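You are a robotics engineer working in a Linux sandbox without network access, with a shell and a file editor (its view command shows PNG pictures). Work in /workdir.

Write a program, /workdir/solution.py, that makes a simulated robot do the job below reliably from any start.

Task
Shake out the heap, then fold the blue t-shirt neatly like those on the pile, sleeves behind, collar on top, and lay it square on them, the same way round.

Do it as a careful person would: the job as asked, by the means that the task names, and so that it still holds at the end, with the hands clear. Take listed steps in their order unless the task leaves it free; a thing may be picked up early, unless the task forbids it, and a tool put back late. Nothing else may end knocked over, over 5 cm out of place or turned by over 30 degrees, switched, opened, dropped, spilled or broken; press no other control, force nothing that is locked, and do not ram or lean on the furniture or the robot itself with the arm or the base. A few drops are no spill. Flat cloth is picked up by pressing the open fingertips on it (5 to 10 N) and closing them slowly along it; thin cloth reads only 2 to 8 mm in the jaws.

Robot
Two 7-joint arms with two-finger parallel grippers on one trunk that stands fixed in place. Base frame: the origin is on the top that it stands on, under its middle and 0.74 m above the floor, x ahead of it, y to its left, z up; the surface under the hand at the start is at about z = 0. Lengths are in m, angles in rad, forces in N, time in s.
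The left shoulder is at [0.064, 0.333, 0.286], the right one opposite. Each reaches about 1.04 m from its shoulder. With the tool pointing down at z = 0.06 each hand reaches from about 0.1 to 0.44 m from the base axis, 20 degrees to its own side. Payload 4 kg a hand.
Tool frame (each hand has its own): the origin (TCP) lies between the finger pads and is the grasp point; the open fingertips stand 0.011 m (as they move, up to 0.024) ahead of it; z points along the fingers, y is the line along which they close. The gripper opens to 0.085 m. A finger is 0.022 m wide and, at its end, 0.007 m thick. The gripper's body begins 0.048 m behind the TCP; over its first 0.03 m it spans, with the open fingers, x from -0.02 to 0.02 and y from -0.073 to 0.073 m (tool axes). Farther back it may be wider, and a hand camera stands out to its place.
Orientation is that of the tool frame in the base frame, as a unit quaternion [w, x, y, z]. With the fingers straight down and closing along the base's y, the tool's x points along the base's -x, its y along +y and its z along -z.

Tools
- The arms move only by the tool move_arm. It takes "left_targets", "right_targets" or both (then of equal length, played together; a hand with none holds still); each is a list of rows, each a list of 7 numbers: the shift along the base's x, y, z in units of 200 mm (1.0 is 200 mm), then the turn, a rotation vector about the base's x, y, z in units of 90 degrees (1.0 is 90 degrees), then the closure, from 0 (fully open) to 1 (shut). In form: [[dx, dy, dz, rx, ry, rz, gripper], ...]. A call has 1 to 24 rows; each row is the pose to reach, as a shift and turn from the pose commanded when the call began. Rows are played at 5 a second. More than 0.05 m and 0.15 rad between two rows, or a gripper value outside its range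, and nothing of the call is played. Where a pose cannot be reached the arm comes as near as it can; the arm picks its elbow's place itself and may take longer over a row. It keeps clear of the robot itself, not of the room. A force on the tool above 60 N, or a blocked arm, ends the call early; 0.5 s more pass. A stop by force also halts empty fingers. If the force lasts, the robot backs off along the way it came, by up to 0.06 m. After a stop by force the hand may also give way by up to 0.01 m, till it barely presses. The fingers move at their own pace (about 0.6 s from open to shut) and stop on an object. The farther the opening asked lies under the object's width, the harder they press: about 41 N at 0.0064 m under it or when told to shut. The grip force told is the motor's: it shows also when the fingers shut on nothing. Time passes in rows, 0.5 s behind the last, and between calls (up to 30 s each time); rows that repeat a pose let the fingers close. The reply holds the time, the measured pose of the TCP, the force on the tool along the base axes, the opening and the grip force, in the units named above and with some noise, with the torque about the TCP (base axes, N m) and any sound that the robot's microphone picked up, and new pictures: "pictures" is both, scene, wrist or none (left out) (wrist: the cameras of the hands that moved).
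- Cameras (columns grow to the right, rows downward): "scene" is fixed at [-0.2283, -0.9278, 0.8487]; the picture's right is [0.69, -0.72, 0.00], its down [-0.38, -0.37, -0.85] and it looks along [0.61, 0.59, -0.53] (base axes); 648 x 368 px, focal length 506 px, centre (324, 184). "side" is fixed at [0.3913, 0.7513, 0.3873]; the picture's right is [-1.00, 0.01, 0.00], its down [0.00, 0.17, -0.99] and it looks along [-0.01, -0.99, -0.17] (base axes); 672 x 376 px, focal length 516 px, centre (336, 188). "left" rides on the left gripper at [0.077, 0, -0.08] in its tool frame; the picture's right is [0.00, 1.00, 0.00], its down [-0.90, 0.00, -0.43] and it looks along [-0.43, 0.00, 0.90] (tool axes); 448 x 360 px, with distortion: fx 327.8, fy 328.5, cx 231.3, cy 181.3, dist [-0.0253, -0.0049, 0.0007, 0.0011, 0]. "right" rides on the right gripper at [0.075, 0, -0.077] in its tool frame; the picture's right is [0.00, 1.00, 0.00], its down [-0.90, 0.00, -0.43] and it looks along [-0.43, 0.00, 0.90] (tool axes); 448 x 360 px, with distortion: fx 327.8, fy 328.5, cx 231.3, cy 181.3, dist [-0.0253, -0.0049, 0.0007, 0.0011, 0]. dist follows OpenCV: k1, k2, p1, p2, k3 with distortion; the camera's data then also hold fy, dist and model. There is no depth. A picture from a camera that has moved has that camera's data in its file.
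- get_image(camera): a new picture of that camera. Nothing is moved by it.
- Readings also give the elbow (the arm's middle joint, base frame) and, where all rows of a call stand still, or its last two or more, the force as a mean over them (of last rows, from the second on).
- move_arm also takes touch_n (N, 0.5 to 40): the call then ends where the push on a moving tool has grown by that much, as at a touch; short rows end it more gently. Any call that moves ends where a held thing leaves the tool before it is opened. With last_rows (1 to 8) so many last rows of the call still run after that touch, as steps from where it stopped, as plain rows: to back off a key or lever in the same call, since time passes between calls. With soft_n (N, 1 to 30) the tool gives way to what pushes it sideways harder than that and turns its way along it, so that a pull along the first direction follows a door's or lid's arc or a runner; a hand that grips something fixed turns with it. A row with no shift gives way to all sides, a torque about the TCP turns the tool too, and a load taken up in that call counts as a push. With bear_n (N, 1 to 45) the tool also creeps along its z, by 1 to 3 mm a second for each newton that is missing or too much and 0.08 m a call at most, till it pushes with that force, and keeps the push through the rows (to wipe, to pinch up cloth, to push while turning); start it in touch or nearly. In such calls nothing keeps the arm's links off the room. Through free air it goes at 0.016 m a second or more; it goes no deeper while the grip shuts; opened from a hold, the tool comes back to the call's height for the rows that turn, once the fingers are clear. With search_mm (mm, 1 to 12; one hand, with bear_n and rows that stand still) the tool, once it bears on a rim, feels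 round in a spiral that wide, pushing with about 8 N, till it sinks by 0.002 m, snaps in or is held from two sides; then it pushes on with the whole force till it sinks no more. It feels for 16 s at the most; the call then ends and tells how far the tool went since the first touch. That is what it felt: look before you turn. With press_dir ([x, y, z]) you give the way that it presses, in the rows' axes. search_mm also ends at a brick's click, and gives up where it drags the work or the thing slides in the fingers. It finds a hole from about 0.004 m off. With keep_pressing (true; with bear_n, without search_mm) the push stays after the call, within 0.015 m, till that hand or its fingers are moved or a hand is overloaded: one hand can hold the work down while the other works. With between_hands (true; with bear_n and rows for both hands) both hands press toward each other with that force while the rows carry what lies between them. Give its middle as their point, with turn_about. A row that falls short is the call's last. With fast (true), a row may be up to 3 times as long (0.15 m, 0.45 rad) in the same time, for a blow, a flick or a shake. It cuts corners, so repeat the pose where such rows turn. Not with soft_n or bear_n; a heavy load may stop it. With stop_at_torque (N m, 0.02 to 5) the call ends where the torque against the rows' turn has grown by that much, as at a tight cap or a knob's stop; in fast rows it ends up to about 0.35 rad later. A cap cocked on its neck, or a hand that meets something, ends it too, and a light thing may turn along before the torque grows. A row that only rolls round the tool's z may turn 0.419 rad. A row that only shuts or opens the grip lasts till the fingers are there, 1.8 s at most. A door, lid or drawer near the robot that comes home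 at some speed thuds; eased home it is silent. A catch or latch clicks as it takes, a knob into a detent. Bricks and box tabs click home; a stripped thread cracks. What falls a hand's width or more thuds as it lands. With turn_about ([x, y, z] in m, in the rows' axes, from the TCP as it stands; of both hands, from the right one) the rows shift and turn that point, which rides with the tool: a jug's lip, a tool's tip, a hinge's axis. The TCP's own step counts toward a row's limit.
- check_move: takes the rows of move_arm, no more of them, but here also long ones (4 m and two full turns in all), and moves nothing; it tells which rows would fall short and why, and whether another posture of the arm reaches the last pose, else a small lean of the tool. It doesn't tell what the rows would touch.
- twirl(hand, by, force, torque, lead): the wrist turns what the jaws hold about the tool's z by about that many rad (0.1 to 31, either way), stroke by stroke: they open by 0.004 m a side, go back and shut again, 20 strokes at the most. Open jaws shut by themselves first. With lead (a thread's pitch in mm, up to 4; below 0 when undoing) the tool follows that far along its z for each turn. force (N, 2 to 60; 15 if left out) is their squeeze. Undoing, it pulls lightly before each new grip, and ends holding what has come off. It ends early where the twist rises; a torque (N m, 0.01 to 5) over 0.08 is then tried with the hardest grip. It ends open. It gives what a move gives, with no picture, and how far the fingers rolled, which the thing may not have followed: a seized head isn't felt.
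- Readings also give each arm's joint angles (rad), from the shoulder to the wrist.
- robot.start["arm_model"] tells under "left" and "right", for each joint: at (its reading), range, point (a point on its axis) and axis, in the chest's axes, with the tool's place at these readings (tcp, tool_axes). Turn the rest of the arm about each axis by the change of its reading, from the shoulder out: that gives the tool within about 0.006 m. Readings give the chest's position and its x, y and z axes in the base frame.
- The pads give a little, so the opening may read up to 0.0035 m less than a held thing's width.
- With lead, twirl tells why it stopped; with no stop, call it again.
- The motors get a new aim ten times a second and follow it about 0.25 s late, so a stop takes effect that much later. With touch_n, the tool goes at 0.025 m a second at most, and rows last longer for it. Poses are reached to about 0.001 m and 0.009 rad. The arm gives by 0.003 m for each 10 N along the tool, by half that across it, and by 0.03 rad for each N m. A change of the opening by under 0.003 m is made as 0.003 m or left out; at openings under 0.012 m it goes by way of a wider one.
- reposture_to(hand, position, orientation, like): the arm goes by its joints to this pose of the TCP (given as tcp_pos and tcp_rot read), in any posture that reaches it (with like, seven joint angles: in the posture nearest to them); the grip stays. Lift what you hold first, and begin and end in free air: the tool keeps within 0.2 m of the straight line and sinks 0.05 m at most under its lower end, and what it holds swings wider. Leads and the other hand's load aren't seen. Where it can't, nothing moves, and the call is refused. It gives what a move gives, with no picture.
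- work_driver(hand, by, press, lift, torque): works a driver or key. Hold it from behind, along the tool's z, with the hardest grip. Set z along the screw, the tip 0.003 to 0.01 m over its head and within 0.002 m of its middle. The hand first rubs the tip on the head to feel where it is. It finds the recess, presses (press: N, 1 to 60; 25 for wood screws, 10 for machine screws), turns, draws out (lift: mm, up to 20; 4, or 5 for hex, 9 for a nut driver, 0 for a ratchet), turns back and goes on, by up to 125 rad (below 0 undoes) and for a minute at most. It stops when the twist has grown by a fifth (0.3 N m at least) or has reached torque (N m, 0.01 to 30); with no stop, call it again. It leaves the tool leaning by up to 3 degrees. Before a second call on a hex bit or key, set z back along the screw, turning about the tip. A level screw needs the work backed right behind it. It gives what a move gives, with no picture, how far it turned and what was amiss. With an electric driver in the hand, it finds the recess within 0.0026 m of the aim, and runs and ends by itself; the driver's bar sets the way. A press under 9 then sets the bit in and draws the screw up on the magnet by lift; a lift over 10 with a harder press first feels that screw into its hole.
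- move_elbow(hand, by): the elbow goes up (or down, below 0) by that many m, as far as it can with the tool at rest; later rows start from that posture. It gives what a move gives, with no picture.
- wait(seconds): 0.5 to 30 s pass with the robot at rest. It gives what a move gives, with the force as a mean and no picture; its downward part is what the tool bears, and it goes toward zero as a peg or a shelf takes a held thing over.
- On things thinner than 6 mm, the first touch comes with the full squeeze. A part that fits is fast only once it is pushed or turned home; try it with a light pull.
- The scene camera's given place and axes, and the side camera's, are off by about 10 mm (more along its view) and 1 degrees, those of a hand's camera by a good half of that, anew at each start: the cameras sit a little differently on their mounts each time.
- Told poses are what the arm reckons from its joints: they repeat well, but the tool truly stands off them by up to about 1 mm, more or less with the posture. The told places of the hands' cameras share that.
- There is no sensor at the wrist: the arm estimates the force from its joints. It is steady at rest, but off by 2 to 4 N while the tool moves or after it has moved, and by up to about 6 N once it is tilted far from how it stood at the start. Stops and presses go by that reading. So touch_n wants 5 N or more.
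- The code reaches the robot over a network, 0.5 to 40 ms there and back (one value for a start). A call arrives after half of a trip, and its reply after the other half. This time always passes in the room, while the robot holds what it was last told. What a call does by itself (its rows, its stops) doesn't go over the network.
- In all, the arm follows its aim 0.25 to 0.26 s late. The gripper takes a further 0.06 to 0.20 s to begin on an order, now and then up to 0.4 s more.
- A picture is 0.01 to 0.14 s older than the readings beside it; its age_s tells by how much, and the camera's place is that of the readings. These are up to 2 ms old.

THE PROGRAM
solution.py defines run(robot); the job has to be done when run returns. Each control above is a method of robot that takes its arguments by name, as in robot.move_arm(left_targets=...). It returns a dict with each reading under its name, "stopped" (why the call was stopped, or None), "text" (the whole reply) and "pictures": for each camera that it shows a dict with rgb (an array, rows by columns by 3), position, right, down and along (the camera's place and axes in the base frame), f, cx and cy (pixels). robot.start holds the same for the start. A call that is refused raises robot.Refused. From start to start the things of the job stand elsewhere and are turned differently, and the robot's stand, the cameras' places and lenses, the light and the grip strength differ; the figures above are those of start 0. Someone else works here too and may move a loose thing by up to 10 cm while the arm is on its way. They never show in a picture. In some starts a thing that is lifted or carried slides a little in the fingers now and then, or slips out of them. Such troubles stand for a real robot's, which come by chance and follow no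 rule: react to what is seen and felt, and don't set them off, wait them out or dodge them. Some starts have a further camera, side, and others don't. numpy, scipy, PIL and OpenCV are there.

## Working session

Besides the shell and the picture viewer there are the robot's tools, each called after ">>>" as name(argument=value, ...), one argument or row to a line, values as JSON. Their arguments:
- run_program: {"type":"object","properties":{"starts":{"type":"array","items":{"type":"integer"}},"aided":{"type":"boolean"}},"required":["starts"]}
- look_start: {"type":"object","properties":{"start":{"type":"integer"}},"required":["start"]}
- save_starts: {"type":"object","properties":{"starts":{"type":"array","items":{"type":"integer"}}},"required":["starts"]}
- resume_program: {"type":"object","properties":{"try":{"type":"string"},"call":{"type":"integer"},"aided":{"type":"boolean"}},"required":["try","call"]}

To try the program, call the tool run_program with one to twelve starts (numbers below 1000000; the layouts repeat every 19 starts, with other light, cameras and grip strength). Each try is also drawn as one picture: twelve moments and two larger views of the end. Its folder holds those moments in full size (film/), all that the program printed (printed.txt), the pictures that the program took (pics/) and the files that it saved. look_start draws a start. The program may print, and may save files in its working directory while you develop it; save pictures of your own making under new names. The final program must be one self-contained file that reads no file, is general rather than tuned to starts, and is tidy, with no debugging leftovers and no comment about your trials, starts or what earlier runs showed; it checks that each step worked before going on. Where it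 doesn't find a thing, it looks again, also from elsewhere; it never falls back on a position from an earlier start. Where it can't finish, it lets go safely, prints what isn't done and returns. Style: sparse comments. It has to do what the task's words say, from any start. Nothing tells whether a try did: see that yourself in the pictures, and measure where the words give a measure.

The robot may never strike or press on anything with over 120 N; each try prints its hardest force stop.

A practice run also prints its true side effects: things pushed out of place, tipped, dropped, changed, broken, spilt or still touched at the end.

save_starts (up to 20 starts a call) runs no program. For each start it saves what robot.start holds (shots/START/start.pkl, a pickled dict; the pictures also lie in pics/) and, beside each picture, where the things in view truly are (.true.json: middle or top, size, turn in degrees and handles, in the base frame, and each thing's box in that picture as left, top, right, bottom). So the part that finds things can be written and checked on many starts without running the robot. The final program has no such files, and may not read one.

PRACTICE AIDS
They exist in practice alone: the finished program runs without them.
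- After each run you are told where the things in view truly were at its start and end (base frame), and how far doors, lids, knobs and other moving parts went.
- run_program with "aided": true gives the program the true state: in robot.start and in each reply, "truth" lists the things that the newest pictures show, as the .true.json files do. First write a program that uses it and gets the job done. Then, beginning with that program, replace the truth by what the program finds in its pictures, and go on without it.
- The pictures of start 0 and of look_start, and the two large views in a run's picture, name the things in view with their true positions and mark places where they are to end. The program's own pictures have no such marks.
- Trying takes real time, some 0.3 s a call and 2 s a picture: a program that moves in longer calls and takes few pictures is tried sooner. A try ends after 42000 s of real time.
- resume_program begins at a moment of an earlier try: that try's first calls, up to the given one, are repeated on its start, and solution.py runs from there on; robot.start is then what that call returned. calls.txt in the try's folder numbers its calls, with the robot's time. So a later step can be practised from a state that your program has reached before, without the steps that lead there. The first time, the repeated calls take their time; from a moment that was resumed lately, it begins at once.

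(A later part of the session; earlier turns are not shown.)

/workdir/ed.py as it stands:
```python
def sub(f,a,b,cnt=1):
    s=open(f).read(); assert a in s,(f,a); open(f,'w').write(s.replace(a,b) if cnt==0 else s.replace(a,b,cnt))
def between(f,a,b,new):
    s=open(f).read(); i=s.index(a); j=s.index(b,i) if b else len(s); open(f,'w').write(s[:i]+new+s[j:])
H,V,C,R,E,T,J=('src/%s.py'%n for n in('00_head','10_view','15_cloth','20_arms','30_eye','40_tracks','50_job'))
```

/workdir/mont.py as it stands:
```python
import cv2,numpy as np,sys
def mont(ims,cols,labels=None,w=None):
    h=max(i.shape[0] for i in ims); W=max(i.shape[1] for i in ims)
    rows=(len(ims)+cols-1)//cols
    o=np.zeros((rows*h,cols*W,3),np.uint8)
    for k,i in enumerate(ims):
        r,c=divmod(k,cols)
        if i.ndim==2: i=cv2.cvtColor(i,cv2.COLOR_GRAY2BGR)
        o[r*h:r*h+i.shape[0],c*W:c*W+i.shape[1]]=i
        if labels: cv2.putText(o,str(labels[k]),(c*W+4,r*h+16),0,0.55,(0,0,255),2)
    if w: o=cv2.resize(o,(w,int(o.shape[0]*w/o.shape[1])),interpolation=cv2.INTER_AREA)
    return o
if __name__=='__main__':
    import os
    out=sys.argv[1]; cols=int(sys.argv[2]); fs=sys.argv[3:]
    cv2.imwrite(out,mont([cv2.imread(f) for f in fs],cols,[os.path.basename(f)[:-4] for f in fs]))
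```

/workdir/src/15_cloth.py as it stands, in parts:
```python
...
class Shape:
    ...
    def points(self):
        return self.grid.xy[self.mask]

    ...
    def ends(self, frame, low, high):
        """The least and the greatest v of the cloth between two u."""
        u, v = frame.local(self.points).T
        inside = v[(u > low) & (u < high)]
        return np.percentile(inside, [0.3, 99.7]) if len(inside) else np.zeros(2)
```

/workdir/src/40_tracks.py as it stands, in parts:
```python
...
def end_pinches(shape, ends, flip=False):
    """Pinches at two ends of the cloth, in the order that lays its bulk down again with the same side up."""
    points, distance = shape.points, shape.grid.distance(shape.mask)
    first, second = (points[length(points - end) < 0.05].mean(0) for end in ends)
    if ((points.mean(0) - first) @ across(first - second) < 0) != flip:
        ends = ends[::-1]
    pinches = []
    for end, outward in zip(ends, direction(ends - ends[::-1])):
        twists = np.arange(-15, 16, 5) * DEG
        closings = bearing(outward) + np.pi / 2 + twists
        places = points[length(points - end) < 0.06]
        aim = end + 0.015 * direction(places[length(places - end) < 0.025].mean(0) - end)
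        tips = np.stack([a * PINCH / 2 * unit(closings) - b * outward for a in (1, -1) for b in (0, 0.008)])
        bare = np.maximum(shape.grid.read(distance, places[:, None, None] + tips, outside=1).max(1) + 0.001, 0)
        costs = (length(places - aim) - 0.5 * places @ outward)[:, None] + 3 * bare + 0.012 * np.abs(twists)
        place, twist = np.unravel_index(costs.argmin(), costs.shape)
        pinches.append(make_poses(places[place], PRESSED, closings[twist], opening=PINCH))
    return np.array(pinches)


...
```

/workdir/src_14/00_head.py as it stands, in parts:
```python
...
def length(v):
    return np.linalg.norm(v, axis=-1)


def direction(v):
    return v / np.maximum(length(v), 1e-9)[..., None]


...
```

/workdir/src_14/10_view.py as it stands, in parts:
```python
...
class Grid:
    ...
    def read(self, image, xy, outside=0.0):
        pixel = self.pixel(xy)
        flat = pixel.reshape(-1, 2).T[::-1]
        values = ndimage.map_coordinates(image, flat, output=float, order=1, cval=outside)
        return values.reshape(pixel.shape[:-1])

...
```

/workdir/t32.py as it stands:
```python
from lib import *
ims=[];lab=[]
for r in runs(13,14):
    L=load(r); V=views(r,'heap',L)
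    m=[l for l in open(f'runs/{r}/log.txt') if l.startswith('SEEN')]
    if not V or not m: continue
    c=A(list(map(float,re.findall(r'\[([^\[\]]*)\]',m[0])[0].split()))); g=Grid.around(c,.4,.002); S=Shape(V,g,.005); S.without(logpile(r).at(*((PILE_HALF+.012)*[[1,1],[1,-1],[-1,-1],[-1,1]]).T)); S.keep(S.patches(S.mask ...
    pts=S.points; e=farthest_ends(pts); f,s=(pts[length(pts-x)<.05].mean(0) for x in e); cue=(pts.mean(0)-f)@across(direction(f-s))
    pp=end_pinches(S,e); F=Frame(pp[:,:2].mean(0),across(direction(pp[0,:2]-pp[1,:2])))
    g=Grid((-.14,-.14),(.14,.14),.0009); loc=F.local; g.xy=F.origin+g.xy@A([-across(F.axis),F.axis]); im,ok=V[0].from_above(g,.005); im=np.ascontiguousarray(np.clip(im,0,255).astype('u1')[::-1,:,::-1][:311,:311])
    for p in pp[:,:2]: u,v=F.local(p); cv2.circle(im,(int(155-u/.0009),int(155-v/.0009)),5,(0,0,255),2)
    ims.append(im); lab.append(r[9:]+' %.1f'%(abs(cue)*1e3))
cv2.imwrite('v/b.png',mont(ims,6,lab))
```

View /workdir/v/a.png

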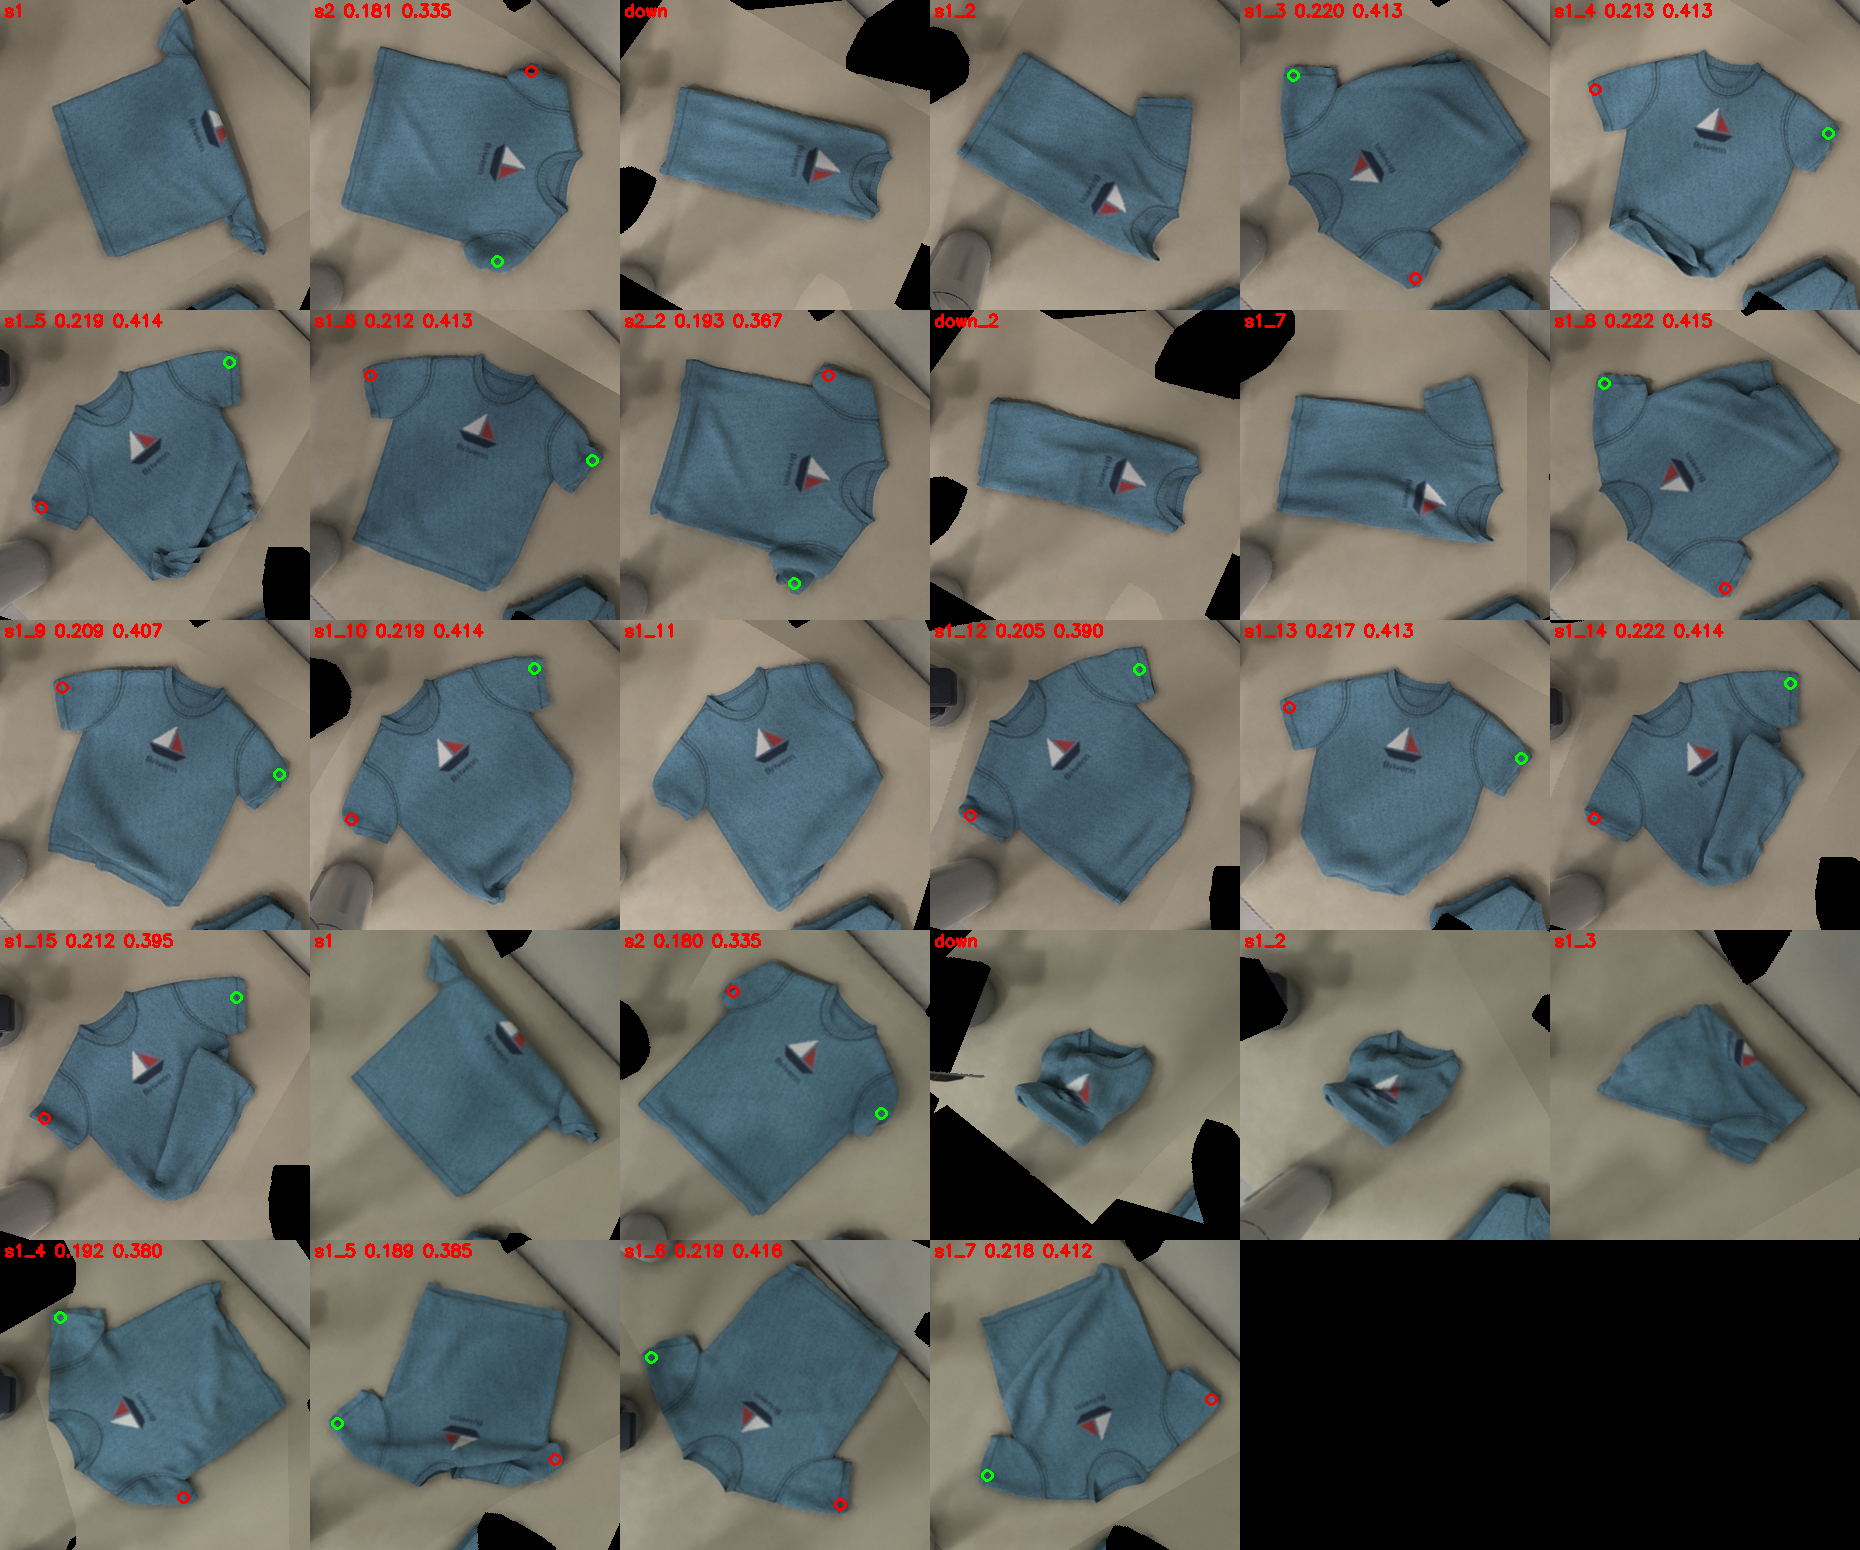

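View /workdir/v/b.png

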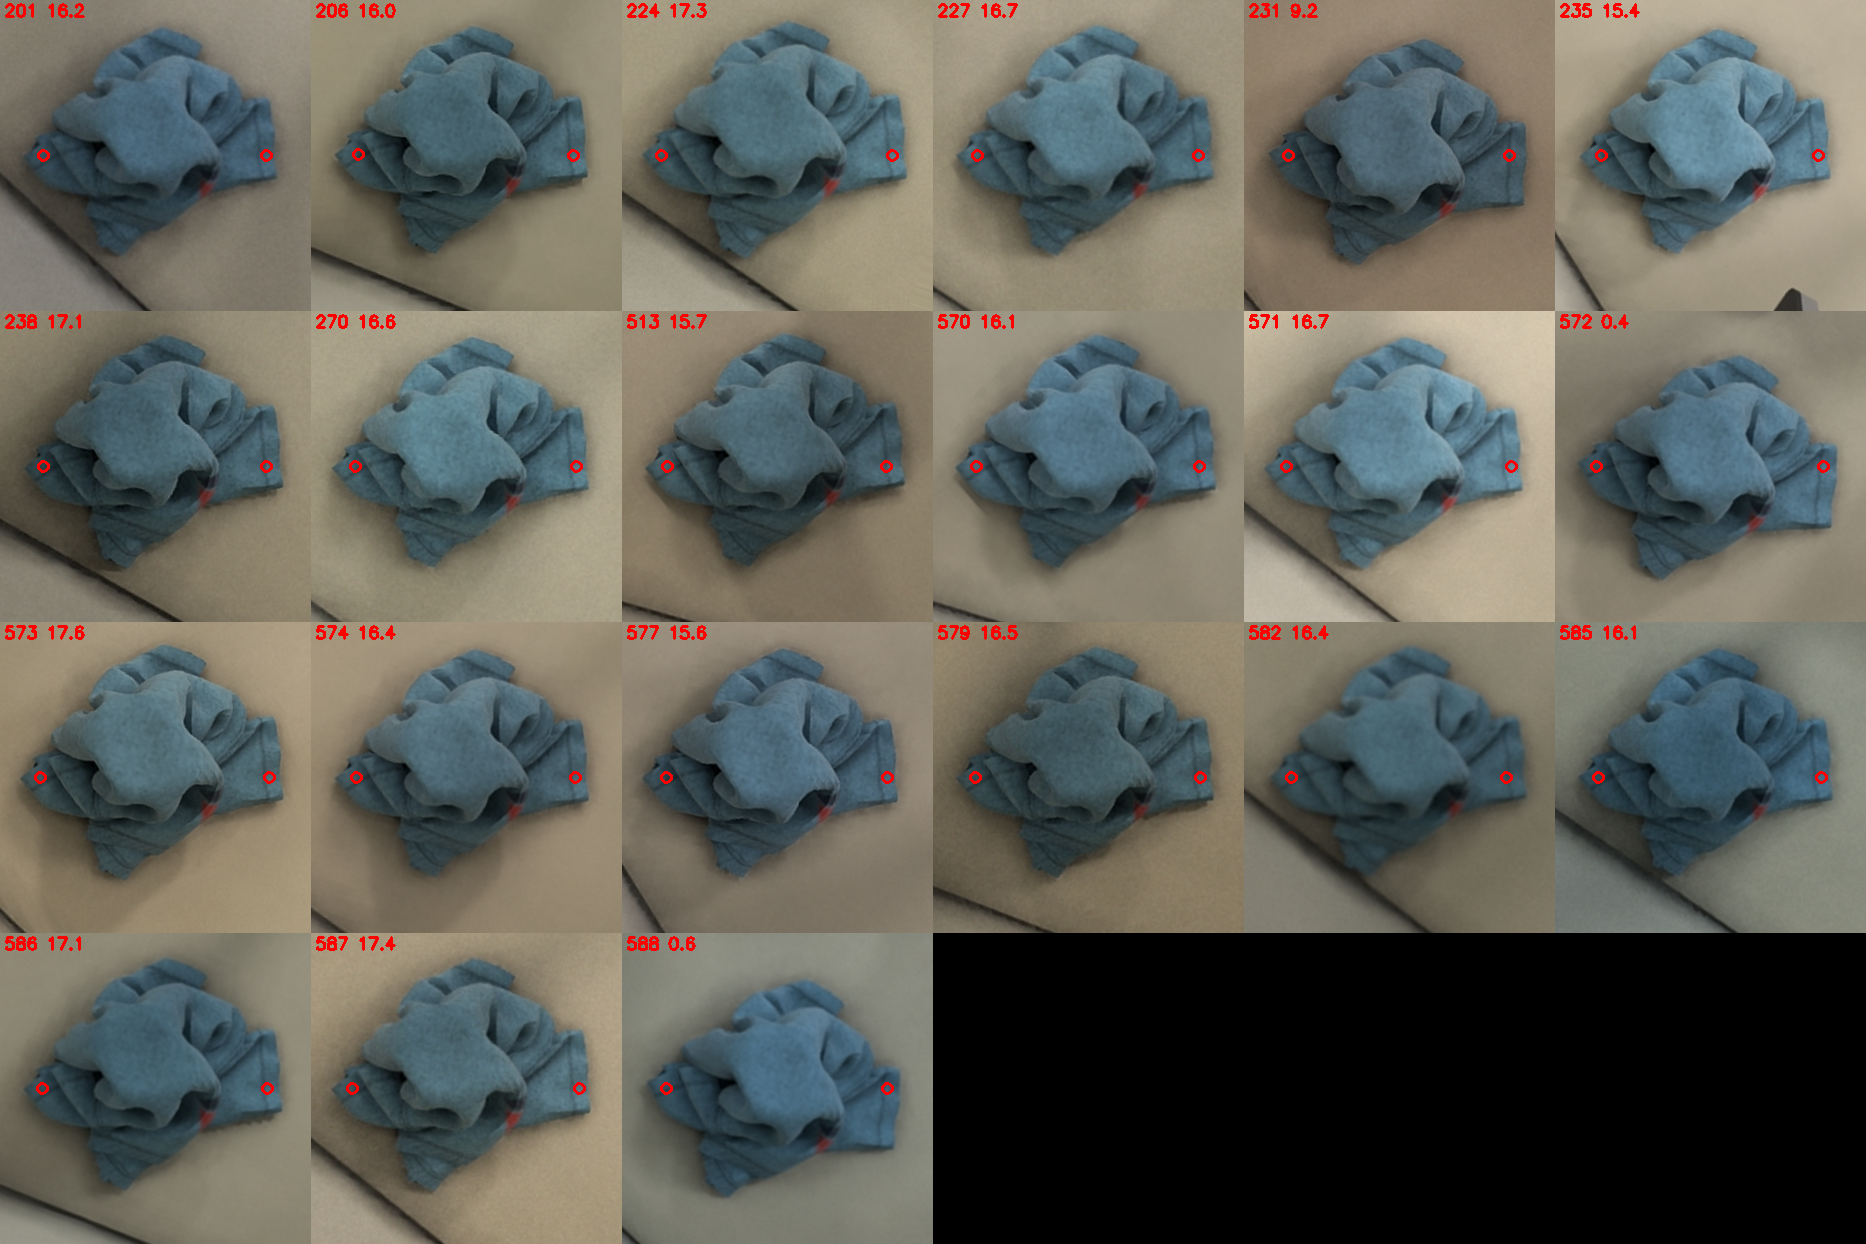

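```bash
cd /workdir && python3 - <<'E'
from ed import *
sub(T,"""    first, second = (points[length(points - end) < 0.05].mean(0) for end in ends)
""","""    first, second = (points[(length(points - end) < 0.08) & ((points - end) @ outward > -0.015)].mean(0)
                     for end, outward in zip(ends, direction(ends - ends[::-1])))
""")
sub('t32.py',"f,s=(pts[length(pts-x)<.05].mean(0) for x in e)","f,s=(pts[(length(pts-x)<.08)&((pts-x)@o>-.015)].mean(0) for x,o in zip(e,direction(e-e[::-1])))")
open('t32.py','a').write("print(lab)\n")
E
python3 t32.py; python3 t30.py 014_start{570,571,572,573,574,579,582,585,587,588}
```

```text
['201 12.6', '206 12.1', '224 12.4', '227 12.3', '231 10.1', '235 10.9', '238 12.5', '270 12.7', '513 12.2', '570 12.3', '571 12.9', '572 8.3', '573 12.5', '574 12.7', '577 11.2', '579 12.4', '582 11.9', '585 11.1', '586 12.4', '587 12.6', '588 7.6']
```

View /workdir/v/a.png

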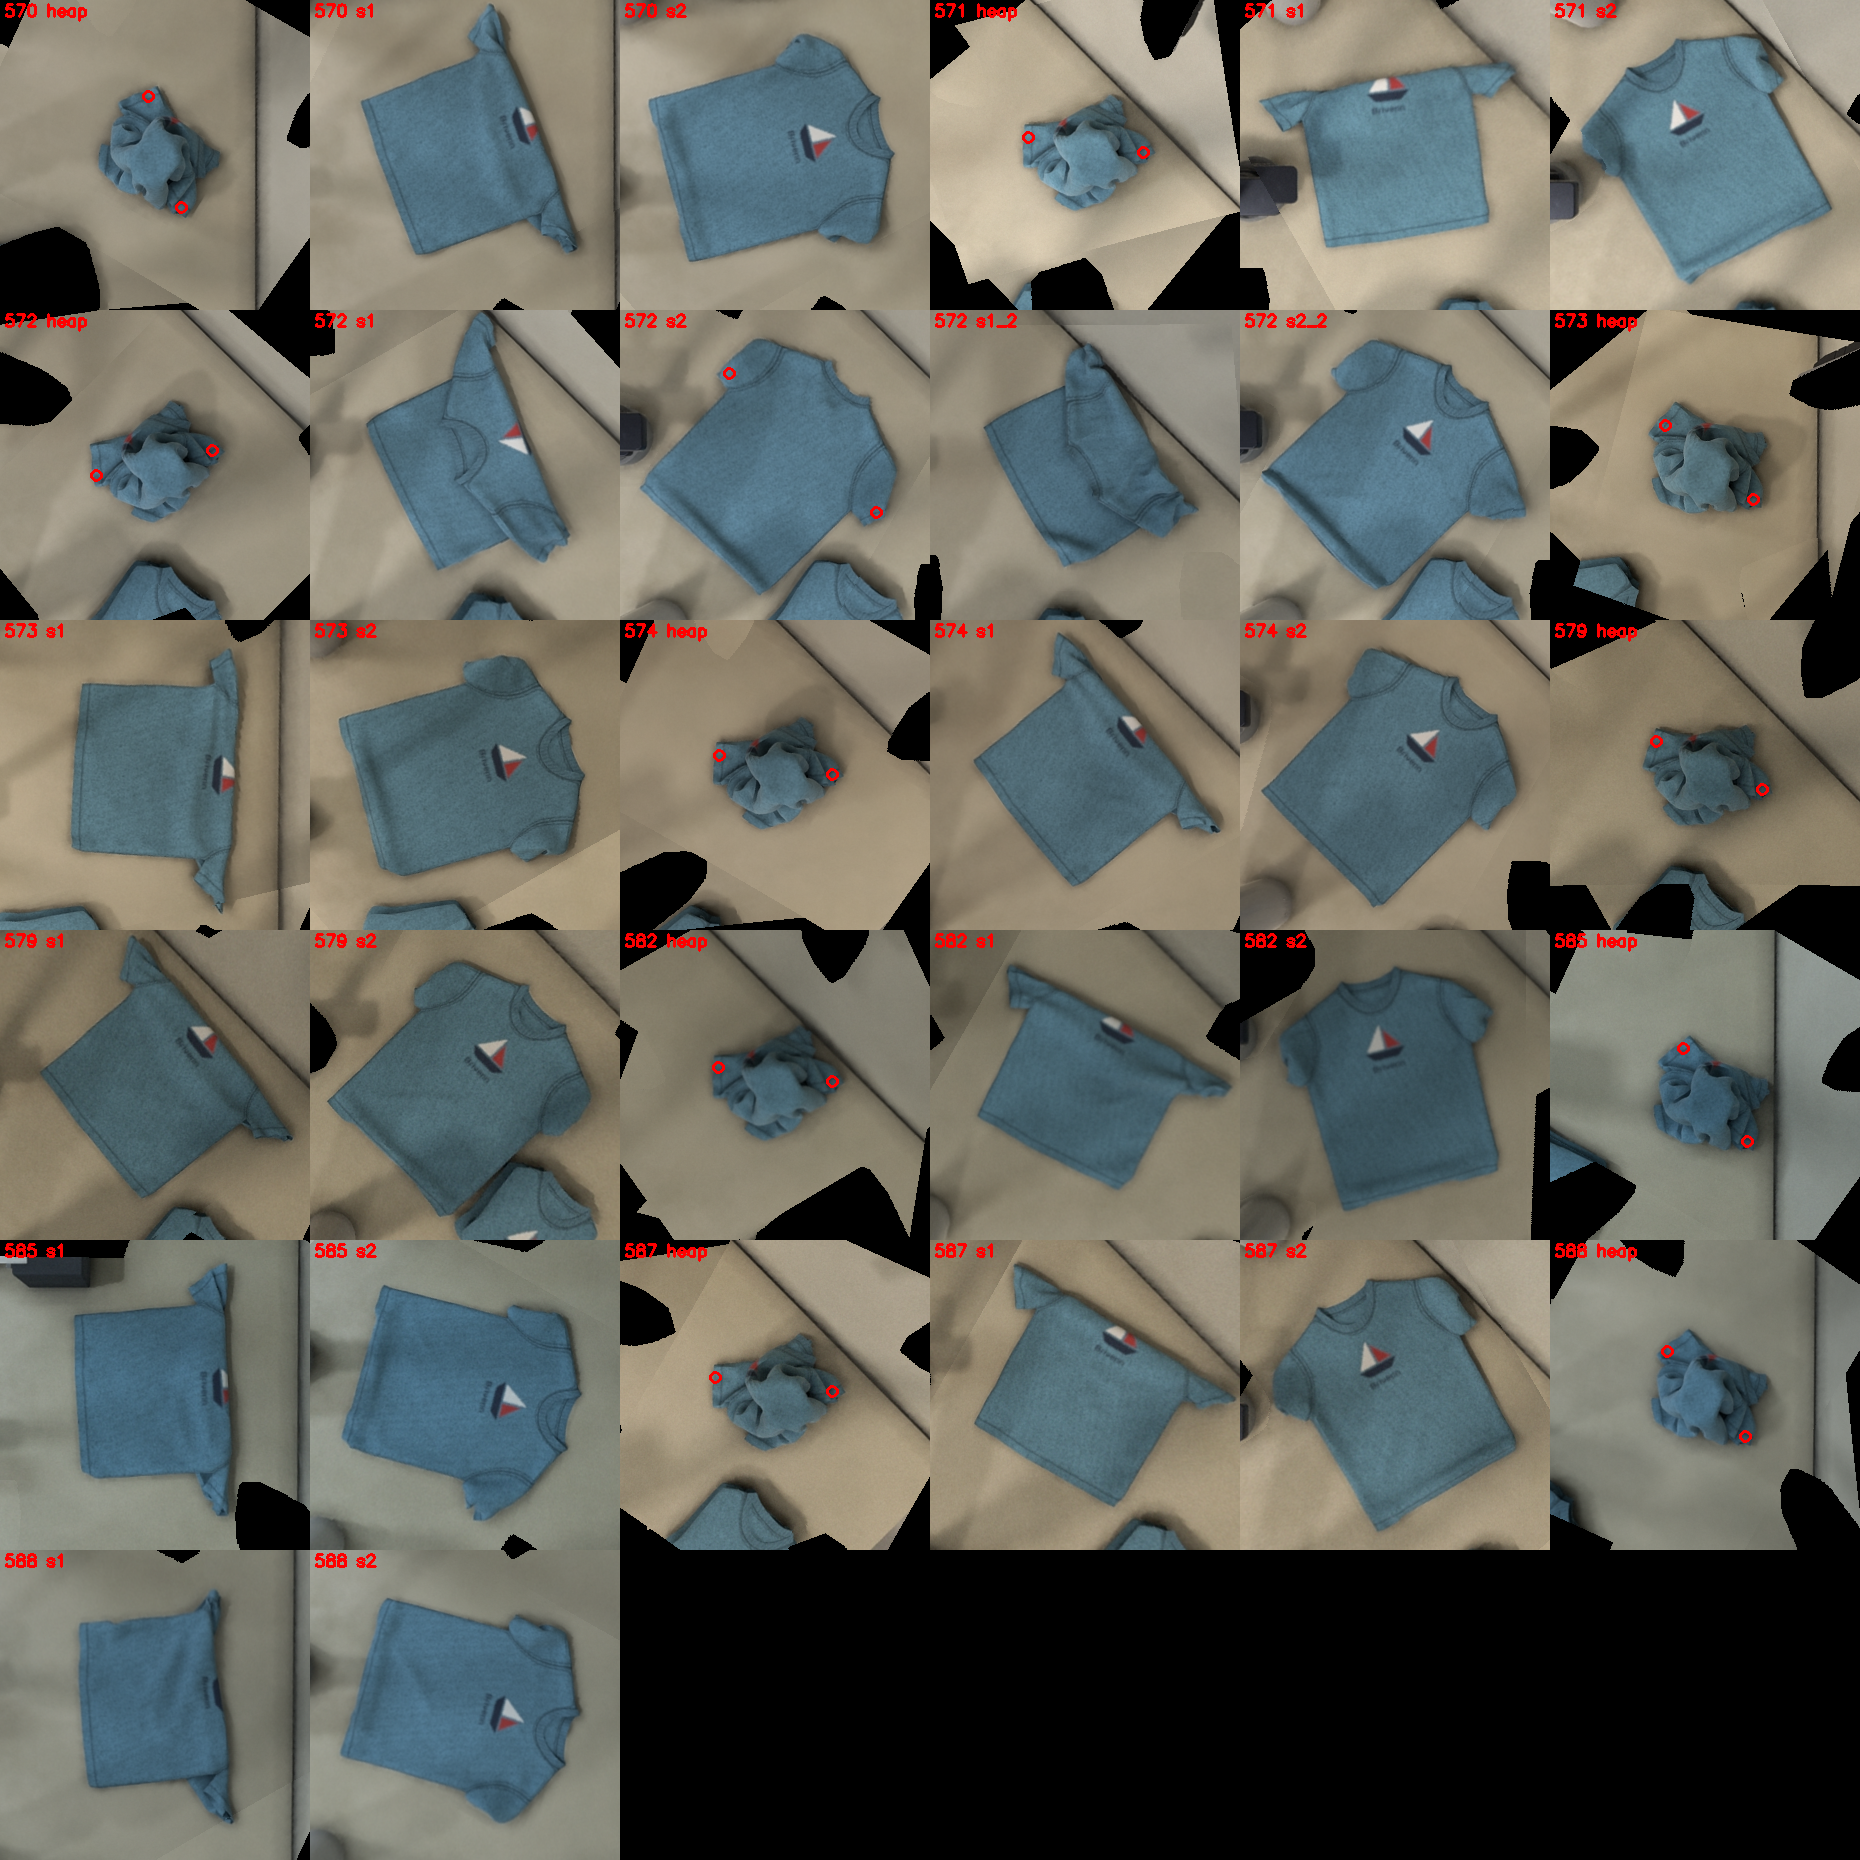

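```bash
cd /workdir && ls shots/6/pics; cat shots/6/pics/*.true.json | python3 -c "
import sys,json,re
s=sys.stdin.read()
print(s[:2500])"; python3 - <<'E'
import cv2,glob,numpy as np
from mont import mont
f=sorted(glob.glob('shots/6/pics/*.png')); print(f)
cv2.imwrite('v/a.png',mont([cv2.resize(cv2.imread(x),(800,500)) for x in f],2,f))
E
grep -v '^#' /tmp/dry/6/log.txt | head -40 | cut -c1-220
```

```text
000_left.json
000_left.png
000_left.true.json
000_right.json
000_right.png
000_right.true.json
000_scene.json
000_scene.png
000_scene.true.json
000_side.json
000_side.png
000_side.true.json
{"time_s": 0.0, "things": [{"name": "blue t-shirt", "centre": [0.19, -0.191, 0.034], "corners": [[0.251, -0.284, 0.006], [0.295, -0.163, 0.002], [0.17, -0.071, 0.01], [0.096, -0.227, 0.004]], "top_z": 0.121, "own_corners": [[0.094, -0.186, 0.002], [0.177, -0.227, 0.001], [0.248, -0.271, 0.001], [0.175, -0.087, 0.001]], "lies_open": 0.23, "neck": [0.294, -0.17, 0.009]}, {"name": "label feeder", "centre": [-0.034, 0.52, 0.038], "size": [0.12, 0.118, 0.075], "yaw": -90.0, "tilt": 0, "foot_top_z": [0.0, 0.075]}]}{"time_s": 0.0, "things": [{"name": "blue t-shirt", "centre": [0.19, -0.191, 0.034], "corners": [[0.251, -0.284, 0.006], [0.295, -0.163, 0.002], [0.17, -0.071, 0.01], [0.096, -0.227, 0.004]], "top_z": 0.121, "own_corners": [[0.094, -0.186, 0.002], [0.177, -0.227, 0.001], [0.248, -0.271, 0.001], [0.175, -0.087, 0.001]], "lies_open": 0.23, "neck": [0.294, -0.17, 0.009], "box": [319, -7, 466, 123]}, {"name": "label feeder", "centre": [-0.034, 0.52, 0.038], "size": [0.12, 0.118, 0.075], "yaw": -90.0, "tilt": 0, "foot_top_z": [0.0, 0.075]}]}{"time_s": 0.0, "things": [{"name": "blue t-shirt", "centre": [0.19, -0.191, 0.034], "corners": [[0.251, -0.284, 0.006], [0.295, -0.163, 0.002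], [0.17, -0.071, 0.01], [0.096, -0.227, 0.004]], "top_z": 0.121, "own_corners": [[0.094, -0.186, 0.002], [0.177, -0.227, 0.001], [0.248, -0.271, 0.001], [0.175, -0.087, 0.001]], "lies_open": 0.23, "neck": [0.294, -0.17, 0.009], "box": [366, 197, 425, 246]}, {"name": "label feeder", "centre": [-0.034, 0.52, 0.038], "size": [0.12, 0.118, 0.075], "yaw": -90.0, "tilt": 0, "foot_top_z": [0.0, 0.075], "box": [164, 239, 211, 280]}]}{"time_s": 0.0, "things": [{"name": "blue t-shirt", "centre": [0.19, -0.191, 0.034], "corners": [[0.251, -0.284, 0.006], [0.295, -0.163, 0.002], [0.17, -0.071, 0.01], [0.096, -0.227, 0.004]], "top_z": 0.121, "own_corners": [[0.094, -0.186, 0.002], [0.177, -0.227, 0.001], [0.248, -0.271, 0.001], [0.175, -0.087, 0.001]], "lies_open": 0.23, "neck": [0.294, -0.17, 0.009], "box": [454, 242, 566, 333]}, {"name": "label feeder", "centre": [-0.034, 0.52, 0.038], "size": [0.12, 0.118, 0.075], "yaw": -90.0, "tilt": 0, "foot_top_z": [0.0, 0.075], "box": [14, 286, 134, 369]}]}
['shots/6/pics/000_left.png', 'shots/6/pics/000_right.png', 'shots/6/pics/000_scene.png', 'shots/6/pics/000_side.png']
FIT PILE_OUTLINE [-0.138 -0.381] -0.5 1.00
SURVEY cpu 1.0 [-0.138 -0.381] -0.5 [ 0.176 -0.189] (array([ 1.   , -0.009]), np.float64(0.396)) []
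FIT PILE_OUTLINE [-0.138 -0.381] -0.6 1.00
PILE cpu 0.6 [-0.138 -0.381] -0.6 0.03990169774124835 [ 0.  0.  0.  0. -0. -0.]
PLACES cpu 0.7 [-40.  30.] [('52.3', '[ 0.23  -0.163] 90.0')]
SEEN cpu 0.5 [ 0.19  -0.186] area 0.0263 [ 0.  0.  0.  0. -0. -0.]
FIT OPEN_OUTLINE None 0.00
FIT HEM_OUTLINE [ 0.179 -0.279] 45.5 0.53
ACTION s1
HANG [ 0.21  -0.087  0.206 -0.285] 0.42 0.27
PLAN cpu 0.8 2 ('left', 'right') strain 13.9 cost 16.3
MOVED False
SEEN cpu 0.5 [ 0.194 -0.175] area 0.0838 [ 0.    -0.     0.     0.001 -0.    -0.   ]
FIT OPEN_OUTLINE [0.267 0.042] -108.1 0.50
FIT HEM_OUTLINE [ 0.06  -0.121] -22.3 0.94
ACTION s2
PLAN cpu 0.2 0 ('right', 'left') strain 3.2 cost 8.2
MOVED False
SEEN cpu 0.8 [0.227 0.013] area 0.1071 [ 0.    -0.     0.     0.001  0.     0.   ]
FIT OPEN_OUTLINE [ 0.239 -0.182] 91.8 0.97
FIT HEM_OUTLINE [ 0.244 -0.167] 96.6 0.91
ACTION side0
FRAME [ 0.239 -0.182] 91.8
PLAN cpu 0.0 0 ('right', 'left') strain 0.0 cost 0.0
MOVED False
SEEN cpu 0.5 [0.221 0.008] area 0.0860 [ 0.    -0.     0.     0.001  0.     0.   ]
FIT LEFT_OUTLINE [ 0.272 -0.186] 93.3 1.00
ACTION side1
FRAME [ 0.272 -0.186] 93.3
PLAN cpu 0.1 0 ('right', 'left') strain 0.0 cost 0.8
MOVED False
SEEN cpu 0.5 [0.223 0.007] area 0.0655 [ 0.    -0.     0.     0.001  0.     0.   ]
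ACTION end
FRAME [ 0.224 -0.192] 93.7
FIT PILE_OUTLINE [-0.138 -0.383] -1.1 0.97
PILE cpu 0.3 [-0.138 -0.383] -1.1 0.03990169774124835 [ 0.    -0.     0.     0.001  0.     0.   ]
RAISE best_plan Blocked('the hands cannot follow the way that the cloth must go')
RAISE stack Blocked('the hands cannot follow the way that the cloth must go')
ACTION down
SEEN cpu 0.5 [0.223 0.007] area 0.0673 [ 0.    -0.     0.     0.001  0.     0.   ]
```

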